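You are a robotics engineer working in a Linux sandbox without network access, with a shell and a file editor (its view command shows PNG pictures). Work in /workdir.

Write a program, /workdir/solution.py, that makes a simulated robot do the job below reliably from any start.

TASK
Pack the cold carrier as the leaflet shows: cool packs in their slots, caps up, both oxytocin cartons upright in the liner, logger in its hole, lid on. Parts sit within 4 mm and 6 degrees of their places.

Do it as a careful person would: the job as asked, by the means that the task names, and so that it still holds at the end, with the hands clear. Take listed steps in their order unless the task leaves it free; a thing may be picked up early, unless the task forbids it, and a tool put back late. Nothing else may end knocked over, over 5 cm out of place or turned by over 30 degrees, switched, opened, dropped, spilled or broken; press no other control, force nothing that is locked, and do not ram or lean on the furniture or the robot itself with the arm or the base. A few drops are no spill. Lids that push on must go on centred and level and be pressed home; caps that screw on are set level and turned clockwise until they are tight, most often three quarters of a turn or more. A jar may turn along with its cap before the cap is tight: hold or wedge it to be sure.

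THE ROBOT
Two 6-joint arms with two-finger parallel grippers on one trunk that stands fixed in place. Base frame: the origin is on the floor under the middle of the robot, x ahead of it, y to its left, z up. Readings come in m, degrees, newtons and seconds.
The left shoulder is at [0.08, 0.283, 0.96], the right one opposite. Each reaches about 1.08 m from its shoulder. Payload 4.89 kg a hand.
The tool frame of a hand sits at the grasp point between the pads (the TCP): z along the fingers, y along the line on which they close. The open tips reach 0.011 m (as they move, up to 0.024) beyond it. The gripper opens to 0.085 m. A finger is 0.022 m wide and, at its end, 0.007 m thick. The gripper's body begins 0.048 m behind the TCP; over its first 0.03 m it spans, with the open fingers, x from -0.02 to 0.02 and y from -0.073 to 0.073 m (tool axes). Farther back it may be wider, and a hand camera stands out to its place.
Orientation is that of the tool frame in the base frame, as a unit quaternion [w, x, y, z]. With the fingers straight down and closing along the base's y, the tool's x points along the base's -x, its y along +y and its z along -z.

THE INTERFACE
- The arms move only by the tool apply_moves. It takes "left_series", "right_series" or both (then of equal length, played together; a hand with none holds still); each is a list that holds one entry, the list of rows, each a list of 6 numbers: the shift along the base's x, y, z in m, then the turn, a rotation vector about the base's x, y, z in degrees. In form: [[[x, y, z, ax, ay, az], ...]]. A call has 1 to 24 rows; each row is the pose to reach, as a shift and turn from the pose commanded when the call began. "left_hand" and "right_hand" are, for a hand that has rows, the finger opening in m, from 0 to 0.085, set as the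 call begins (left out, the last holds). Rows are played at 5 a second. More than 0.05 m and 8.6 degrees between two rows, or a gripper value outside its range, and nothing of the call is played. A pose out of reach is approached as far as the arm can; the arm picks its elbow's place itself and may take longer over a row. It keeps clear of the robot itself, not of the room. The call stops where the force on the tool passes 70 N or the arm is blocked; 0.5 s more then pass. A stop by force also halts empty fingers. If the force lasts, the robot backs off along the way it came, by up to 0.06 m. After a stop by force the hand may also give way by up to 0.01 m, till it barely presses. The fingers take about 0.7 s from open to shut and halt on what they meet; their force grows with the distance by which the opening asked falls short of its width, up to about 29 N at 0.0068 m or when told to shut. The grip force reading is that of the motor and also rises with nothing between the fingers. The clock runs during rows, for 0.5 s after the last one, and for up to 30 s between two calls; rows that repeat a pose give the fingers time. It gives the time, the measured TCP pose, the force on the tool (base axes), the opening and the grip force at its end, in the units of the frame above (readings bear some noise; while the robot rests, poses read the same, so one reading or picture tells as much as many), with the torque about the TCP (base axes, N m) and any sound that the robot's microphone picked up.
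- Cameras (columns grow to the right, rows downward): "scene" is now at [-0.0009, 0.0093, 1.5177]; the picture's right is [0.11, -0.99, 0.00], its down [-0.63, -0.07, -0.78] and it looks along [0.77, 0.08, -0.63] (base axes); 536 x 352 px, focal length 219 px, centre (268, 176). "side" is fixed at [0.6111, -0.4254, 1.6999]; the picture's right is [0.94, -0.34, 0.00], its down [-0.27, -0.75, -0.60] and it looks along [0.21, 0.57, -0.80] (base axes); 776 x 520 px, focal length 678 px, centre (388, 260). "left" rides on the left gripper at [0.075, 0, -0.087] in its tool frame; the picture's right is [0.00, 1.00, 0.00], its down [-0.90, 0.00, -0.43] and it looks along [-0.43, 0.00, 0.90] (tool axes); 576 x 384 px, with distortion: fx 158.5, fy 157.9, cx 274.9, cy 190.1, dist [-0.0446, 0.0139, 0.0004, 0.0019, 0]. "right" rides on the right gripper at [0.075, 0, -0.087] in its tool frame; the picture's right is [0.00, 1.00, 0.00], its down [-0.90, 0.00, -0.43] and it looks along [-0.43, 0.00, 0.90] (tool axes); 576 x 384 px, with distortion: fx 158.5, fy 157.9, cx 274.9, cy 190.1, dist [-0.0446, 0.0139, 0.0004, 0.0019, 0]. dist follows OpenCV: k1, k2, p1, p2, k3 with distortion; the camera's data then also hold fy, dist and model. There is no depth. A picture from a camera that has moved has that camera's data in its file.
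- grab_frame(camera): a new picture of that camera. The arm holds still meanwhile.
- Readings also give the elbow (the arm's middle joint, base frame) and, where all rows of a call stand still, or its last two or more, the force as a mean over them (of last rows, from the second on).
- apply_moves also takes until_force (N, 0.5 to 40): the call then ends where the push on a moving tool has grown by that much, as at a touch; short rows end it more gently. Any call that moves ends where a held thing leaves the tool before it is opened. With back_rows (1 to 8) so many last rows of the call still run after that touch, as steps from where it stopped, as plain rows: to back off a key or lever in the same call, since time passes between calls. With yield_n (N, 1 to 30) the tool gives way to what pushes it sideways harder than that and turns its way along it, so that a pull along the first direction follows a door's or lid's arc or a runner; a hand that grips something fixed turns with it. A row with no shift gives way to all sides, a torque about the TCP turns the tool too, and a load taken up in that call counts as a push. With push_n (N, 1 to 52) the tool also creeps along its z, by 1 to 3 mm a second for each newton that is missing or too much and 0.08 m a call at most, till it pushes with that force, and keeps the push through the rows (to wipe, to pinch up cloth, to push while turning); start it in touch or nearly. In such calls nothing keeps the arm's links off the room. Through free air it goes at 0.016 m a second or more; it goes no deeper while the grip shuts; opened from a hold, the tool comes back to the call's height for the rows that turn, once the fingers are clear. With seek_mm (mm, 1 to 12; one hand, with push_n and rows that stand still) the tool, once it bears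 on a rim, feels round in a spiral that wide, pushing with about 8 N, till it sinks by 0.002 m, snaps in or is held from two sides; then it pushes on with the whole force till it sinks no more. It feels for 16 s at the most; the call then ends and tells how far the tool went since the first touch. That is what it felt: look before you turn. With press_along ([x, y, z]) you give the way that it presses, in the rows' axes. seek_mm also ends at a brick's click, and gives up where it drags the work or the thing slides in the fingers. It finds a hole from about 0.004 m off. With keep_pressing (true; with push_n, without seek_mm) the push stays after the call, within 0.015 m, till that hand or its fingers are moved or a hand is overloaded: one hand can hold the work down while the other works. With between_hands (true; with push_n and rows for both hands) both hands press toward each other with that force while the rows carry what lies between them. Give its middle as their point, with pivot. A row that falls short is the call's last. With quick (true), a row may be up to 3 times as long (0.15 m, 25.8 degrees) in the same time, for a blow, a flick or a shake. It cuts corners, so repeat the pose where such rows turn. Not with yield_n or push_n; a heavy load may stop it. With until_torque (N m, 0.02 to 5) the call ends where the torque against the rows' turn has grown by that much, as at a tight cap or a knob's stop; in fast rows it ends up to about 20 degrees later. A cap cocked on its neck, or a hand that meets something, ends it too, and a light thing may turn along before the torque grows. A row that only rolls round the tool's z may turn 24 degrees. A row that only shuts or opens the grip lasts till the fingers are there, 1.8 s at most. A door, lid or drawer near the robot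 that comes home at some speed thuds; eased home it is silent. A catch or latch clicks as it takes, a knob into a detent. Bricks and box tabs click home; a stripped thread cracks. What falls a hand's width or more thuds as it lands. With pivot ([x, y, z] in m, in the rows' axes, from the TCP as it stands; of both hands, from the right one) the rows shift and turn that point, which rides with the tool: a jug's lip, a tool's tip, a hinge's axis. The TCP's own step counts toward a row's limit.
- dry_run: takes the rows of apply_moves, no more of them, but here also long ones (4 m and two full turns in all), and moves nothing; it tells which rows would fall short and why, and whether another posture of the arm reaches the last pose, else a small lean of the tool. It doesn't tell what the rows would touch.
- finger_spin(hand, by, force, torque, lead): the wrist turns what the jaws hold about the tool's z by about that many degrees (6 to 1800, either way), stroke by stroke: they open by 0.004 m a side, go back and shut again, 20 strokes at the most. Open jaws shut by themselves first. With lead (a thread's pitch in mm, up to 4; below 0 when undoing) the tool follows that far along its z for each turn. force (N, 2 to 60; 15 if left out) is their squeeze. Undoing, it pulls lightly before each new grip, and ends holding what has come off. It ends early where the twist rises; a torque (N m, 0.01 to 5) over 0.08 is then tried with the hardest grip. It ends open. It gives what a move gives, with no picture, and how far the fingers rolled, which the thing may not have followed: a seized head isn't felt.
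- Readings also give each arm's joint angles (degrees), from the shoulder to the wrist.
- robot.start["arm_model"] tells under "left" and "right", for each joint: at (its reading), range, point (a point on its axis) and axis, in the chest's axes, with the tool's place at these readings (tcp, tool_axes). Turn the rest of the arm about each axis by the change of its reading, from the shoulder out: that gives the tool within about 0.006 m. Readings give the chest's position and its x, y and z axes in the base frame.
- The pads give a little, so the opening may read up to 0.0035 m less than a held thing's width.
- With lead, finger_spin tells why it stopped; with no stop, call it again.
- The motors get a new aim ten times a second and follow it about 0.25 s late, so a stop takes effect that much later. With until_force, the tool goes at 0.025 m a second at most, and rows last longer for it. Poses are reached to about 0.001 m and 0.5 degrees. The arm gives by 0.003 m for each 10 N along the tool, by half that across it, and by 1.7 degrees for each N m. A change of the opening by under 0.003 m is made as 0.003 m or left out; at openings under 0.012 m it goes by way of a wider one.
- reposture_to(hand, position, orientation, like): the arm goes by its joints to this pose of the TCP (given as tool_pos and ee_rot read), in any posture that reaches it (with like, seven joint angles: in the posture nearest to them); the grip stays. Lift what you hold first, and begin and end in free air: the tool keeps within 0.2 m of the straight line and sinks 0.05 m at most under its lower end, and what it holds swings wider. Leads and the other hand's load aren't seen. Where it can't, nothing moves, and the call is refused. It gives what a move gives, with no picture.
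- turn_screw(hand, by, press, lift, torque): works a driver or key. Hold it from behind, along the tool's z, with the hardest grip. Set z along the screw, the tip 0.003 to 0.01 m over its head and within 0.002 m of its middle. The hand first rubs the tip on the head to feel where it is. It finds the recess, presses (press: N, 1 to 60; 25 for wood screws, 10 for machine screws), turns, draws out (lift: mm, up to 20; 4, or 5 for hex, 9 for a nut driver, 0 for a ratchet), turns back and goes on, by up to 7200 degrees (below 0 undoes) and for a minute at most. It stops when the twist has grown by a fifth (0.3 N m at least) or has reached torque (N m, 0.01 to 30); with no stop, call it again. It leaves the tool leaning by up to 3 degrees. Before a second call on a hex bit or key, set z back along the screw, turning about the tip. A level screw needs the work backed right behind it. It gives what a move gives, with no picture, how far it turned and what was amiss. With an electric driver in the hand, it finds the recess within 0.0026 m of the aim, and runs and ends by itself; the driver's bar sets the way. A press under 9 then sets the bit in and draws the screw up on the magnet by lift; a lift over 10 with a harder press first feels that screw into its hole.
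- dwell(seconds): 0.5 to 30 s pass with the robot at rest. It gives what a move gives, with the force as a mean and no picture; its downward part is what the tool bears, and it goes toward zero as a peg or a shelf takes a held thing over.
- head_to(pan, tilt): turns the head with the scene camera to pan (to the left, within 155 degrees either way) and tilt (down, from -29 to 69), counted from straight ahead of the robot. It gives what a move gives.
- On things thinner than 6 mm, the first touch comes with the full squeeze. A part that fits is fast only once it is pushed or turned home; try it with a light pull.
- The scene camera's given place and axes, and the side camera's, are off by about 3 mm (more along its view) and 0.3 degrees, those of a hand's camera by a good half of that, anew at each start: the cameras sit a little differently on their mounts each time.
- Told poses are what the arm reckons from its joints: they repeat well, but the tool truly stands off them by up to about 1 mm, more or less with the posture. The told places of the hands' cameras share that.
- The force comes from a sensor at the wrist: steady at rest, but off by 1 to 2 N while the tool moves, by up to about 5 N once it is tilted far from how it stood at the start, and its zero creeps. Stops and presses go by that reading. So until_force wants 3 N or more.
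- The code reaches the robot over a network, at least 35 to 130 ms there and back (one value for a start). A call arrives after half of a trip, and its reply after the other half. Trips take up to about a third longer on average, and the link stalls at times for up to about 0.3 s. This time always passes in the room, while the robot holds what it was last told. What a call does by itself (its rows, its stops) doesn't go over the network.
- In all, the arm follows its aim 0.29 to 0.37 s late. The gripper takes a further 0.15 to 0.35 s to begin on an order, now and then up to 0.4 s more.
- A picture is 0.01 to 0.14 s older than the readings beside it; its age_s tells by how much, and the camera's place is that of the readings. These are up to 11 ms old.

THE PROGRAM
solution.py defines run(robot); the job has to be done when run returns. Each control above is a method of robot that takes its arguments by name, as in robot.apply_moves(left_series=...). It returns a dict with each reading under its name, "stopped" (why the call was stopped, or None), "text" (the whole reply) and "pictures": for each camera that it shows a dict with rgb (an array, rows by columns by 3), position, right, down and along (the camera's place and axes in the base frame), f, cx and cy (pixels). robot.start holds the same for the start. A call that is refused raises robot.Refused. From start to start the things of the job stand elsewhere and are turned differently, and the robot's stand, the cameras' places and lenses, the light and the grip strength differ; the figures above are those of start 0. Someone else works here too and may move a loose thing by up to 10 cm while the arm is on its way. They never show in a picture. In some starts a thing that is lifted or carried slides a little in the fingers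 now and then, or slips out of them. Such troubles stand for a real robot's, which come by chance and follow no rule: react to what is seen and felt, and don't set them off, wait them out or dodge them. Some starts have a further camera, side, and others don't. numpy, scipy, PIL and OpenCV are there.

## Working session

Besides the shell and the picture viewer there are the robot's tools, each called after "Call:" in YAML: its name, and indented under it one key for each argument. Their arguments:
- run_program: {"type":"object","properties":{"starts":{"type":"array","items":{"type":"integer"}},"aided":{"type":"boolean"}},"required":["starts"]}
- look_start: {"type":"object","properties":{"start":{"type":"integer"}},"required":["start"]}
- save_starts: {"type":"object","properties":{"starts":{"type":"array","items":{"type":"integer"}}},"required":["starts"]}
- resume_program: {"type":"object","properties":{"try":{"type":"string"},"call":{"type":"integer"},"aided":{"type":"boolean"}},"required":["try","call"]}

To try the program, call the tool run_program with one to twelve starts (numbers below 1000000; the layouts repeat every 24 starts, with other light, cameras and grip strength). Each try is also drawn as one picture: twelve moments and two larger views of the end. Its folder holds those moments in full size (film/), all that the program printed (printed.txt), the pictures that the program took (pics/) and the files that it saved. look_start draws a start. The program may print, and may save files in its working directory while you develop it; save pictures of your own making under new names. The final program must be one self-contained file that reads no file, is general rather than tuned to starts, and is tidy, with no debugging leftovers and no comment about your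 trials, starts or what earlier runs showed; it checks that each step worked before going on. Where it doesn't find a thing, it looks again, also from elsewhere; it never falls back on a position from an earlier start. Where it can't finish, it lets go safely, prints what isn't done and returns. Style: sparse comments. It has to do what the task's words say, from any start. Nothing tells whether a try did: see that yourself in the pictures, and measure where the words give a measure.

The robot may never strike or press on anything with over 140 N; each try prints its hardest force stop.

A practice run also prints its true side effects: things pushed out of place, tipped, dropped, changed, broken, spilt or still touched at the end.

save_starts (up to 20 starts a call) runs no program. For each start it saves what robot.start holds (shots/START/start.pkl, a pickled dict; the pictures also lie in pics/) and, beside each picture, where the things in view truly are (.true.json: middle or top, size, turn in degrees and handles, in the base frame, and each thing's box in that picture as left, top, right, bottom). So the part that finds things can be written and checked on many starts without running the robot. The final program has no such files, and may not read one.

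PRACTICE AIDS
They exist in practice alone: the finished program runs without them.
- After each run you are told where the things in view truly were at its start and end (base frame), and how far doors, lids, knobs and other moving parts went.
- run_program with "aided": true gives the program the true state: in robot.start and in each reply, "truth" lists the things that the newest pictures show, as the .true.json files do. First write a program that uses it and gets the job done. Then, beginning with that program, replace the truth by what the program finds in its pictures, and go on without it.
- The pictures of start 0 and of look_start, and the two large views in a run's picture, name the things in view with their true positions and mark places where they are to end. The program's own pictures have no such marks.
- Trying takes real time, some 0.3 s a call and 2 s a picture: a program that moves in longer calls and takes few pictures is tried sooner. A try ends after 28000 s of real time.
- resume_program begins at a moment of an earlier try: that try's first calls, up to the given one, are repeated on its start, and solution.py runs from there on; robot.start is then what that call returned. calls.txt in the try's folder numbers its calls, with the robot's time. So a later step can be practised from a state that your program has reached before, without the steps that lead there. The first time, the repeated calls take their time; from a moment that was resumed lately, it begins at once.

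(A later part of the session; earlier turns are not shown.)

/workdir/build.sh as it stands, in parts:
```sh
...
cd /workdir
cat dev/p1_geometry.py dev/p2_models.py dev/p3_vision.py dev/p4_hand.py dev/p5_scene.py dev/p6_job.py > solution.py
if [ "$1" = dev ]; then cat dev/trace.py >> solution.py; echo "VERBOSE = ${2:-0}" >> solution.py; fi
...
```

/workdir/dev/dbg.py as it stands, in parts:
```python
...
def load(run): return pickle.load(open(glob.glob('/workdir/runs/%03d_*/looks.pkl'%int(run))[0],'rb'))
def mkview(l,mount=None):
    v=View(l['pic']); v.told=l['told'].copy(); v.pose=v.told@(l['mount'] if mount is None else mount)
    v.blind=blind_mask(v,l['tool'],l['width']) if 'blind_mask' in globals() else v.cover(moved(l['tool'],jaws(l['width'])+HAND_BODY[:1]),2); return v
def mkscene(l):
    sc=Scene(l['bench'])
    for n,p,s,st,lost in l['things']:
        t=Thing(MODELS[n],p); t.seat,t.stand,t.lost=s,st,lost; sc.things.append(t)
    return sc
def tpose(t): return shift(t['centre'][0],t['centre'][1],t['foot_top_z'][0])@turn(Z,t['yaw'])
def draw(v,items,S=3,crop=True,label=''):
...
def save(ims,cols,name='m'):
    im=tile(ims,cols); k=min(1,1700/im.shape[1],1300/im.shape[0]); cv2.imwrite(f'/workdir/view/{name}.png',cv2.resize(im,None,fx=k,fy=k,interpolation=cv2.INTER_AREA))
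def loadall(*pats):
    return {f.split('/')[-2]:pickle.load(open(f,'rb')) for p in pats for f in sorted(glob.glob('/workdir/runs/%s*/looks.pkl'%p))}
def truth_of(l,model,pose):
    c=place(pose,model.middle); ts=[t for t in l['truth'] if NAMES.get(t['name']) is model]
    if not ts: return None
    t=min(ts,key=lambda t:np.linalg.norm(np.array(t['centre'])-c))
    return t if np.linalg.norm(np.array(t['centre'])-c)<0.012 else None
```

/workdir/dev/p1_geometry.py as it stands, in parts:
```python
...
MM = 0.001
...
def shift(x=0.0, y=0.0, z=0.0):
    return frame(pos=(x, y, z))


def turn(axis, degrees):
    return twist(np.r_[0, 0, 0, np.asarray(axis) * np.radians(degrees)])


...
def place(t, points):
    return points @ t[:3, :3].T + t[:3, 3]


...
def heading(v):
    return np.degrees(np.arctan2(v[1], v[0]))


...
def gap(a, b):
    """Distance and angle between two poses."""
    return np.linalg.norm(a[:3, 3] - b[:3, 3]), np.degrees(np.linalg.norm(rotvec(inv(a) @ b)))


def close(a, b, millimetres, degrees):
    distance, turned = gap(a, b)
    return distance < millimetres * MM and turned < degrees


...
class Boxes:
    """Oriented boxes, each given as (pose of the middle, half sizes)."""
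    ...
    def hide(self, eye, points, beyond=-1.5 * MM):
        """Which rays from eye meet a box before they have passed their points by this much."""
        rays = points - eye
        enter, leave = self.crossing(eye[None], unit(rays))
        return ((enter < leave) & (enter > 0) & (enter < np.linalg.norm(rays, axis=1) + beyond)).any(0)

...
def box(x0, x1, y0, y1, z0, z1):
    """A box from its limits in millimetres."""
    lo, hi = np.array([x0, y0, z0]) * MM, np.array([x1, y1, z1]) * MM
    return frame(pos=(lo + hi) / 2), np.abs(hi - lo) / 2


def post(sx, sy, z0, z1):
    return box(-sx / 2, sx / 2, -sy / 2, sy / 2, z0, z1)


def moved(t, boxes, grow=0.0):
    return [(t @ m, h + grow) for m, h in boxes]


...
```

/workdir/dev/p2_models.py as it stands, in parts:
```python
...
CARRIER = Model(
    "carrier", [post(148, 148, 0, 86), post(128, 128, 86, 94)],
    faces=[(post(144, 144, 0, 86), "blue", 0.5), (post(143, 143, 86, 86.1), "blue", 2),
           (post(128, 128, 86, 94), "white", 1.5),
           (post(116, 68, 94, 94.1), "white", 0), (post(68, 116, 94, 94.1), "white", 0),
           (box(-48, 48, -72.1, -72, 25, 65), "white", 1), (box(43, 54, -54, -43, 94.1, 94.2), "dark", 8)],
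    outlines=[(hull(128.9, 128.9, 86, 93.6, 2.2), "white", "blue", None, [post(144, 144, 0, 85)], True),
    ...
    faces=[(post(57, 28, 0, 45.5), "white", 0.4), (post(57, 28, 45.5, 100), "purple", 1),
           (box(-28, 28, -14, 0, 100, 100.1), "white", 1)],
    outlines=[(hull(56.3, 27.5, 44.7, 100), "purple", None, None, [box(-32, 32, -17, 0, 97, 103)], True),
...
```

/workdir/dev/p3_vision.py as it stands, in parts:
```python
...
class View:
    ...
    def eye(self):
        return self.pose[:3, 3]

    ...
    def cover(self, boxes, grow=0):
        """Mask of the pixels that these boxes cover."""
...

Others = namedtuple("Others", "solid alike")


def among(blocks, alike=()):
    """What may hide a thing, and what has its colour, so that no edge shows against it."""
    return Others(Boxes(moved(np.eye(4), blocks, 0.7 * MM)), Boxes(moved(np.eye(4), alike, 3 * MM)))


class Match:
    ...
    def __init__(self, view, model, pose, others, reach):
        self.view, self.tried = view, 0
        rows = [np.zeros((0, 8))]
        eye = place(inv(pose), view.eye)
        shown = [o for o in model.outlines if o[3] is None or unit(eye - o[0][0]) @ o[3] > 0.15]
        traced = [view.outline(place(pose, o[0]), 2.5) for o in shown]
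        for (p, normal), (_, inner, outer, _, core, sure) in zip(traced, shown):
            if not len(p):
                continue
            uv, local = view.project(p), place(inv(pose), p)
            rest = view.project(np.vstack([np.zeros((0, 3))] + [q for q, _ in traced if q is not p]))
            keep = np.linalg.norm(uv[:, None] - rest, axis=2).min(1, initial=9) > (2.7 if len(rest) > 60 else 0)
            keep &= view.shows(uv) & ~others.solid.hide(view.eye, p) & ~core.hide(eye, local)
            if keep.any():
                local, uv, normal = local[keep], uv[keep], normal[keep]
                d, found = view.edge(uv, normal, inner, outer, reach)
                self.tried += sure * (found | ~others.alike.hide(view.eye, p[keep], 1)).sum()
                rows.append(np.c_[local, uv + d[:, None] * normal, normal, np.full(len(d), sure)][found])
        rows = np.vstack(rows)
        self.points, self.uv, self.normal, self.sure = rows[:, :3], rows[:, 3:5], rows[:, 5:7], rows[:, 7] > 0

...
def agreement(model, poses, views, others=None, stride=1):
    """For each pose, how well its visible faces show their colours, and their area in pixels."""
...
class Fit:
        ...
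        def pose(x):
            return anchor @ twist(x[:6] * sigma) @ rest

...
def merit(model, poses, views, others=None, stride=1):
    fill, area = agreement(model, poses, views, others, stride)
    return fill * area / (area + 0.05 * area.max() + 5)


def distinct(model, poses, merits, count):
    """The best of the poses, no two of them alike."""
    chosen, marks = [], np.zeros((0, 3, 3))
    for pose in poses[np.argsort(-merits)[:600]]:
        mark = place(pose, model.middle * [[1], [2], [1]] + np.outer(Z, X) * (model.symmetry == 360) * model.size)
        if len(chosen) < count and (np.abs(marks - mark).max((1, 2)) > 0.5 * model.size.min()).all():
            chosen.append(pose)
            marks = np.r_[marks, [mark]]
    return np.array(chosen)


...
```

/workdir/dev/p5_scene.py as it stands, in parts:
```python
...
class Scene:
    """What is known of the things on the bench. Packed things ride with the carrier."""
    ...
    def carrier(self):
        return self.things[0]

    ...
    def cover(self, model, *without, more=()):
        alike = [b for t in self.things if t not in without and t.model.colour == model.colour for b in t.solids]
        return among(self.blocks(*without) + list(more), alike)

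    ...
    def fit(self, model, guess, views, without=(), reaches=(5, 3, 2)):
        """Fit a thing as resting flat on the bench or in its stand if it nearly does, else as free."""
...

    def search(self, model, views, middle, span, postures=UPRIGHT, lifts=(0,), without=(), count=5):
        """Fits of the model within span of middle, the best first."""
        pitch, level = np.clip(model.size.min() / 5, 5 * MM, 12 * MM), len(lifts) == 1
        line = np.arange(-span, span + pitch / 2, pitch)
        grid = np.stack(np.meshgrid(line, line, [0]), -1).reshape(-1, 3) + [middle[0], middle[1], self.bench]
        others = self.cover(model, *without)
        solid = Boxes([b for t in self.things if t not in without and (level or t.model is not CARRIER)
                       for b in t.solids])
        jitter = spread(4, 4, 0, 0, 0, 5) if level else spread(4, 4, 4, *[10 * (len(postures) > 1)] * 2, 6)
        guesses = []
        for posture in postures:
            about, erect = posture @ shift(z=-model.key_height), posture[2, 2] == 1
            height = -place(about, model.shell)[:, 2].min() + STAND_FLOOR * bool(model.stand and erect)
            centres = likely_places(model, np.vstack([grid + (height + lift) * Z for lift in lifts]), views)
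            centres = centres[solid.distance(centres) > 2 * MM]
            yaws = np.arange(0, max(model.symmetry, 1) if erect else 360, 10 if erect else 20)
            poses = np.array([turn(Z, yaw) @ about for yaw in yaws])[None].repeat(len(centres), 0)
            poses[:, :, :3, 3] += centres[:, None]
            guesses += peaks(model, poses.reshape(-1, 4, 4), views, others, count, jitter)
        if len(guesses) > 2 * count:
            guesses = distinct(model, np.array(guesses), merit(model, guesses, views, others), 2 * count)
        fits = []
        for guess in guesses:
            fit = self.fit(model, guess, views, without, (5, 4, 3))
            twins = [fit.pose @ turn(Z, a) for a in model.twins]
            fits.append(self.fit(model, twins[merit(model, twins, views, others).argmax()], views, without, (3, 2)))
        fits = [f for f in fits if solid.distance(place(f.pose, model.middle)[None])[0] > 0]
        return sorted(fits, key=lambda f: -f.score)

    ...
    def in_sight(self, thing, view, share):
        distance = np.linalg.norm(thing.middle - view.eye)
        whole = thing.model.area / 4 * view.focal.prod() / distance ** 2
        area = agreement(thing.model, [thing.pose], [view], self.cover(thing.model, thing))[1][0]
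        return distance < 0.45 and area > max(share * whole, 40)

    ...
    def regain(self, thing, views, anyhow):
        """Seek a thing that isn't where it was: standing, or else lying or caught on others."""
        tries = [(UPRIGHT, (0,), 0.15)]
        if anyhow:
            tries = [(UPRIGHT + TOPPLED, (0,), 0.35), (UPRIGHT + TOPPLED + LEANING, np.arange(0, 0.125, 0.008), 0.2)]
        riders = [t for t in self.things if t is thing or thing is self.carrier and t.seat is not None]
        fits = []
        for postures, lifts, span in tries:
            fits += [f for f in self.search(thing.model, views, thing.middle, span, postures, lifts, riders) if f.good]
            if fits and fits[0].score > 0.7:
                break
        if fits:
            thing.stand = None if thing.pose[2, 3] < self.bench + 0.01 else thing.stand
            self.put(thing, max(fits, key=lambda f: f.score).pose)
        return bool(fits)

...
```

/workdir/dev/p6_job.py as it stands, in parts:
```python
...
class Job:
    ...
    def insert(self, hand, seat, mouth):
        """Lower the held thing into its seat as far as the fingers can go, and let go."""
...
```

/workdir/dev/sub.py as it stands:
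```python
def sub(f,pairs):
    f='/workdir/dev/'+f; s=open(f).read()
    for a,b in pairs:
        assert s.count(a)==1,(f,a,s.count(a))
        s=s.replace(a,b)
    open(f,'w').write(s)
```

```bash
cd /workdir && head -4 runs/013_start[567]/trace.txt | cut -c1-200; cat > t.py <<'E'
exec(open('dev/dbg.py').read())
ims=[]
for s in (5,6,7):
    L=loadall('013_start%d'%s)['013_start%d'%s]
    T=tpose([t for l in L for t in l['truth'] if t['name']=='cold carrier'][0])
    V=[mkview(l,np.eye(4)) for l in L[5:10]]
    print(s,[l['hand'] for l in L[5:10]])
    for v in V:
        print('  ',agreement(CARRIER,[T@turn(Z,a) for a in (0,90,180,270)],[v],among([]))[0])
    for v in V[:3]: ims.append(draw(v,[(CARRIER,T,among([]))],2,label=str(s)))
    sc=Scene(.85); F=sc.search(CARRIER,V,T[:3,3],.09,count=2)
    for f in F: print('  fit',f.pose[:3,3]*1e3-T[:3,3]*1e3,heading(f.pose[:3,0])-heading(T[:3,0]),f.fill,f.support,f.edges)
save(ims,5)
E
python t.py
```

```text
==> runs/013_start5/trace.txt <==
   22 #13 calib left [-3.5  0.5  1.7] [0.16, 0.16, 0.05] ('0.8498', 'err [-0.2 -0.5 -0.2] yaw -0.2 tilt 0.1/0')
   51 #25 calib right [ 0.3  3.4 -1. ] [0.26, 0.22, -0.08] ('0.8501', 'err [19.6  2.4  0.1] yaw -179.9 tilt 0.1/0')
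   68 #34 collect lid True 8.6s ['err [ 0.6 -0.1 -0.9] yaw -0.3 tilt 0.1/0'] ['0.89/0.81', '0.89/0.80', '0.64/0.13', '0.64/0.12']
   68 #34 collect liner True 2.3s ['err [ 0.9 -0.5  0.4] yaw 0.5 tilt 0.1/0'] ['0.89/0.78', '0.89/0.78', '0.75/0.11', '0.75/0.11']

==> runs/013_start6/trace.txt <==
   22 #13 calib left [-1.3 -0.1  1.8] [-0.08, 0.14, 0.43] ('0.8499', 'err [ 0.4  0.3 -0.1] yaw -0.0 tilt 0.1/0')
   50 #25 calib right [1.2 1.  1.3] [0.15, 0.18, -0.13] None
   74 #37 calib right [1.2 2.2 2.8] [-0.48, 0.02, -0.15] None
   97 #48 calib right [-1.6 -0.5  2.8] [-0.02, 0.24, 0.16] None

==> runs/013_start7/trace.txt <==
   23 #13 calib left [-0.3  1.7 -1.3] [0.29, 0.22, 0.12] ('0.8496', 'err [ 0.1 -0.5 -0.4] yaw 0.5 tilt 0.1/0')
   51 #25 calib right [ 0.9  2.1 -2.9] [0.21, 0.25, -0.08] ('0.8493', 'err [20.8  3.  -0.7] yaw -179.5 tilt 0.1/0')
   68 #34 collect lid True 7.0s ['err [-0.2  0.1 -1.3] yaw 0.1 tilt 0.1/0'] ['0.90/0.89', '0.90/0.88', '0.69/0.31', '0.66/0.29']
   68 #34 collect liner True 1.9s ['err [ 0.1 -0.3 -0.3] yaw -0.3 tilt 0.2/0'] ['0.86/0.76', '0.86/0.73', '0.68/0.26', '0.66/0.20']
5 ['right', 'right', 'right', 'right', 'right']
   [0.88 0.78 0.71 0.67]
   [0.82 0.68 0.77 0.69]
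   [0.92 0.79 0.66 0.65]
   [0.95 0.77 0.69 0.74]
   [0.89 0.75 0.72 0.74]
  fit [ 8.78  1.6  -4.96] 180.04447169619135 0.5835634129285493 0.2387152777777778 275
  fit [  5.01 -36.62  -0.1 ] -90.0348854047484 0.6168975285831021 0.2022653721682848 250
6 ['right', 'right', 'right', 'right', 'right']
   [0.89 0.77 0.7  0.69]
   [0.77 0.61 0.72 0.61]
   [0.91 0.77 0.65 0.68]
   [0.93 0.8  0.68 0.73]
   [0.91 0.78 0.77 0.75]
  fit [20.93  2.64 -0.44] 180.16939143086802 0.6386902072574613 0.2757242757242757 276
  fit [  6.86 -43.32  -2.77] -89.57842044848547 0.591707440822821 0.17936117936117937 219
7 ['right', 'right', 'right', 'right', 'right']
   [0.88 0.78 0.73 0.68]
   [0.8  0.64 0.79 0.67]
   [0.92 0.8  0.71 0.67]
   [0.95 0.76 0.66 0.71]
   [0.92 0.74 0.71 0.75]
  fit [ 1.06 -1.15 -4.19] 0.7426472774164807 0.8953556307764668 0.5861513687600645 728
  fit [21.99  2.94 -2.04] 180.88344434377433 0.6626963628553109 0.25 276
```

```bash
cd /workdir && cat > t.py <<'E'
exec(open('dev/dbg.py').read())
ims=[]
for s,cs in ((10,(195,198)),(4,(211,214)),(9,(184,186))):
    L=loadall('013_start%d'%s)['013_start%d'%s]
    L=[l for l in L if l['held'] is not None and l['things'][l['held']][0]=='lid'][:3]
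    for l in L[:2]:
        v=mkview(l); sc=mkscene(l); lid=sc.things[l['held']]; lid.pose=l['tool']@l['grip']
        ims.append(draw(v,[(CARRIER,sc.carrier.pose,sc.cover(CARRIER,sc.carrier))],3,label='%d #%d'%(s,l['call'])))
save(ims,3)
E
python t.py && echo ok
```

```text
ok
```

View /workdir/view/m.png

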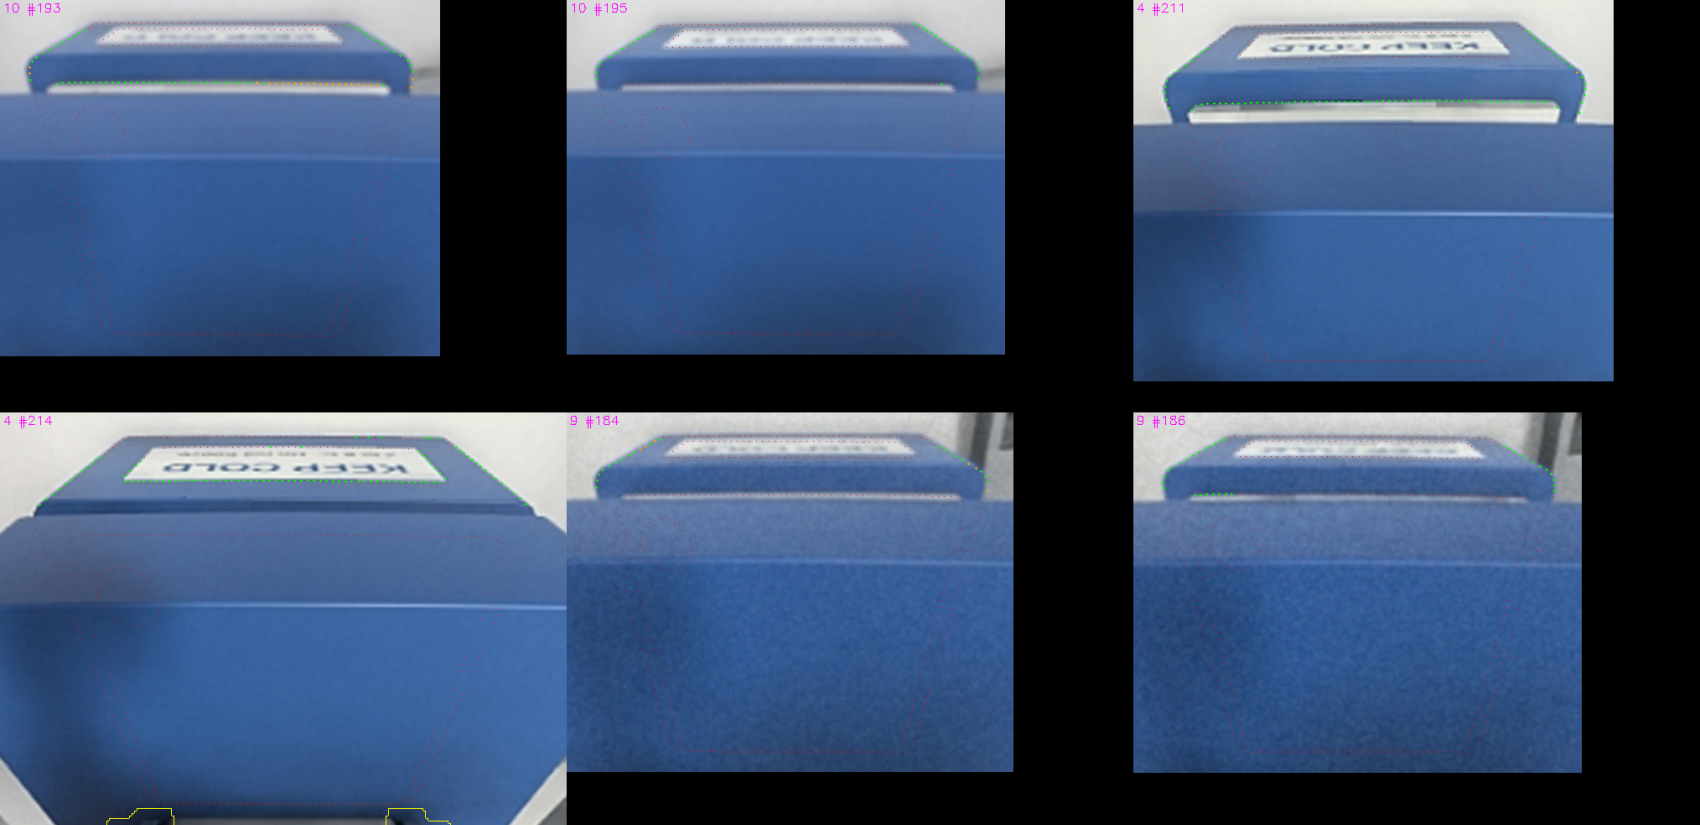

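```bash
cd /workdir && python - <<'E'
import sys; sys.path.insert(0,'dev')
from sub import sub
sub('p3_vision.py',[
('''Others = namedtuple("Others", "solid alike")


def among(blocks, alike=()):
    """What may hide a thing, and what has its colour, so that no edge shows against it."""
    return Others(Boxes(moved(np.eye(4), blocks, 0.7 * MM)), Boxes(moved(np.eye(4), alike, 3 * MM)))
''','''class Others:
    """What may hide a thing, and what has its colour, so that no edge shows against it."""

    def __init__(self, blocks=(), alike=()):
        self.solid, self.wide, self.alike = (
            Boxes(moved(np.eye(4), b, grow * MM)) for b, grow in ((blocks, 0.7), (blocks, 3), (alike, 3)))

    def blur(self, eye, points):
        return self.wide.hide(eye, points, -8 * MM) | self.alike.hide(eye, points, 1)
'''),
("~others.alike.hide(view.eye, p[keep], 1)","~others.blur(view.eye, p[keep])"),
])
sub('p4_hand.py',[("among([])","Others()")])
sub('p5_scene.py',[("return among(","return Others("),
("""            twins = [fit.pose @ turn(Z, a) for a in model.twins]
            fits.append(self.fit(model, twins[merit(model, twins, views, others).argmax()], views, without, (3, 2)))
""","""            twins = [self.fit(model, fit.pose @ turn(Z, a), views, without, (3, 2)) for a in model.twins]
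            fits.append(max(twins, key=lambda f: f.evidence + (0 if was is None else 6 * f.pose[:3, 0] @ was[:3, 0])))
"""),
("lifts=(0,), without=(), count=5):","lifts=(0,), without=(), count=5, was=None):"),
("yaws = np.arange(0, max(model.symmetry, 1) if erect else 360, 10 if erect else 20)",
 "yaws = np.arange(0, model.symmetry / len(model.twins) or 1, 10) if erect else np.arange(0, 360, 20)"),
("fits += [f for f in self.search(thing.model, views, thing.middle, span, postures, lifts, riders) if f.good]",
 "found = self.search(thing.model, views, thing.middle, span, postures, lifts, riders, was=thing.pose)\n            fits += [f for f in found if f.good]"),
])
sub('p2_models.py',[
("""           (box(-48, 48, -72.1, -72, 25, 65), "white", 1), (box(43, 54, -54, -43, 94.1, 94.2), "dark", 8)],""",
 """           (post(100, 144.1, 23, 68), "white", 0), (post(144.1, 100, 23, 68), "white", 0)],"""),
("""(box(-28, 28, -14, 0, 100, 100.1), "white", 1)],""","""(post(57, 28, 100, 100.1), "white", 0)],"""),
])
sub('p3_vision.py',[("mark = place(pose, model.middle * [[1], [2], [1]] + np.outer(Z, X) * (model.symmetry == 360) * model.size)",
"mark = place(pose, model.middle * [[1], [2]])"),("np.zeros((0, 3, 3))","np.zeros((0, 2, 3))")])
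E
cat > dev/tsup.py <<'E'
exec(open('/workdir/dev/dbg.py').read())
rng=np.random.default_rng(0); S={}
for f in [f for p in sys.argv[1:] for f in sorted(glob.glob('/workdir/runs/%s*/looks.pkl'%p))]:
    L=pickle.load(open(f,'rb'))
    for l in L:
        if len(l['things'])<10: continue
        v=mkview(l); sc=mkscene(l); held=None if l['held'] is None else sc.things[l['held']]
        if held: held.pose=l['tool']@l['grip']
        for th in sc.things:
            t=truth_of(l,th.model,th.pose)
            if th is held or th.seat is not None or t is None or t['tilt'] or t['centre'][2]>.91 or th.model is not CARRIER and not sc.in_sight(th,v,.5): continue
            if th.model is CARRIER and (np.linalg.norm(th.middle-v.eye)>.45 or abs((heading(th.pose[:3,0])-t['yaw']+180)%360-180)>10): continue
            T=tpose(t); F=sc.fit(th.model,T,[v],[th]); key=th.model.name+(' w '+held.model.name if held and th.model is CARRIER else '')
            if held and th.model is not CARRIER: continue
            a=rng.uniform(0,360); G=shift(*(turn(Z,a)[:3,0]*rng.uniform(.01,.04)))@T@turn(Z,rng.choice([0,rng.normal()*10])); B=sc.fit(th.model,G,[v],[th])
            wrong=not close(B.pose,T,4,4 if th.model.symmetry else 180)
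            S.setdefault(key,[]).append([F.fill,F.support,F.edges,gap(F.pose,T)[0]*1e3,B.fill*wrong,B.support*wrong*(B.fill>.6)*(B.edges>=12),l['call'],int(f.split('start')[1].split('/')[0])])
for k,r in S.items():
    r=np.array(r); print('%-22s'%k,len(r),'fill',np.percentile(r[:,0],[0,3,10,50]),'sup',np.percentile(r[:,1],[0,3,10,50]),'n',np.percentile(r[:,2],[0,10,50]),'err',np.percentile(r[:,3],[50,90,100]),'false sup',np.percentile(r[:,5],[80,90,97,100]),'worst',r[r[:,1].argmin(),6:])
E
time python dev/tsup.py 013_start4 013_start9 013_start1 013_start8 012_start[12]
```

```text
carrier                216 fill [0.   0.   0.   0.91] sup [0.  0.  0.  0.9] n [  0.   0. 135.] err [ 1.05  2.07 12.57] false sup [0.   0.39 0.57 0.88] worst [172.   4.]
cool pack              93 fill [0.95 0.95 0.97 0.99] sup [0.95 0.96 0.98 1.  ] n [21. 29. 41.] err [1.04 1.71 3.05] false sup [0.   0.   0.48 0.71] worst [51.  9.]
carrier w cool pack    66 fill [0.78 0.8  0.81 0.85] sup [0.86 0.91 0.95 1.  ] n [116.  118.  162.5] err [0.9  1.4  1.81] false sup [0.   0.36 0.48 0.59] worst [86. 10.]
liner                  33 fill [0.87 0.88 0.89 0.95] sup [0.54 0.6  0.88 1.  ] n [ 15.   56.2 105. ] err [1.2  2.04 3.6 ] false sup [0.   0.23 0.29 0.54] worst [85.  9.]
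carton                 101 fill [0.85 0.87 0.89 0.94] sup [0.71 0.8  0.92 1.  ] n [ 9. 21. 47.] err [1.26 2.98 7.81] false sup [0.25 0.41 0.58 0.83] worst [126.  11.]
lid                    84 fill [0.85 0.88 0.91 0.94] sup [0.58 0.7  0.79 0.94] n [28. 52. 91.] err [1.81 3.2  5.  ] false sup [0.31 0.43 0.64 1.  ] worst [129.  11.]
logger                 63 fill [0.55 0.65 0.74 0.86] sup [0.7  0.86 0.93 1.  ] n [12. 14. 25.] err [1.73 3.64 5.12] false sup [0. 0. 0. 1.] worst [166.   2.]
carrier w liner        20 fill [0.81 0.82 0.83 0.91] sup [0.76 0.77 0.79 0.91] n [123.  129.8 161. ] err [1.13 1.44 1.56] false sup [0.42 0.46 0.67 0.73] worst [123.   2.]
carrier w carton       37 fill [0.78 0.79 0.81 0.84] sup [0.81 0.82 0.83 0.85] n [147.  153.6 191. ] err [0.9  1.26 1.81] false sup [0.52 0.73 0.82 0.82] worst [140.   1.]
carrier w logger       20 fill [0.86 0.87 0.87 0.89] sup [0.73 0.76 0.8  0.88] n [105.  116.8 139.5] err [1.21 1.48 1.85] false sup [0.44 0.46 0.49 0.53] worst [174.   2.]
carrier w lid          19 fill [0.67 0.69 0.73 0.86] sup [0.35 0.36 0.38 0.66] n [28.  29.8 90. ] err [0.85 1.34 1.46] false sup [0.47 0.67 0.75 0.83] worst [225.   9.]
real	1m4.880s
user	1m0.519s
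sys	0m0.573s
```

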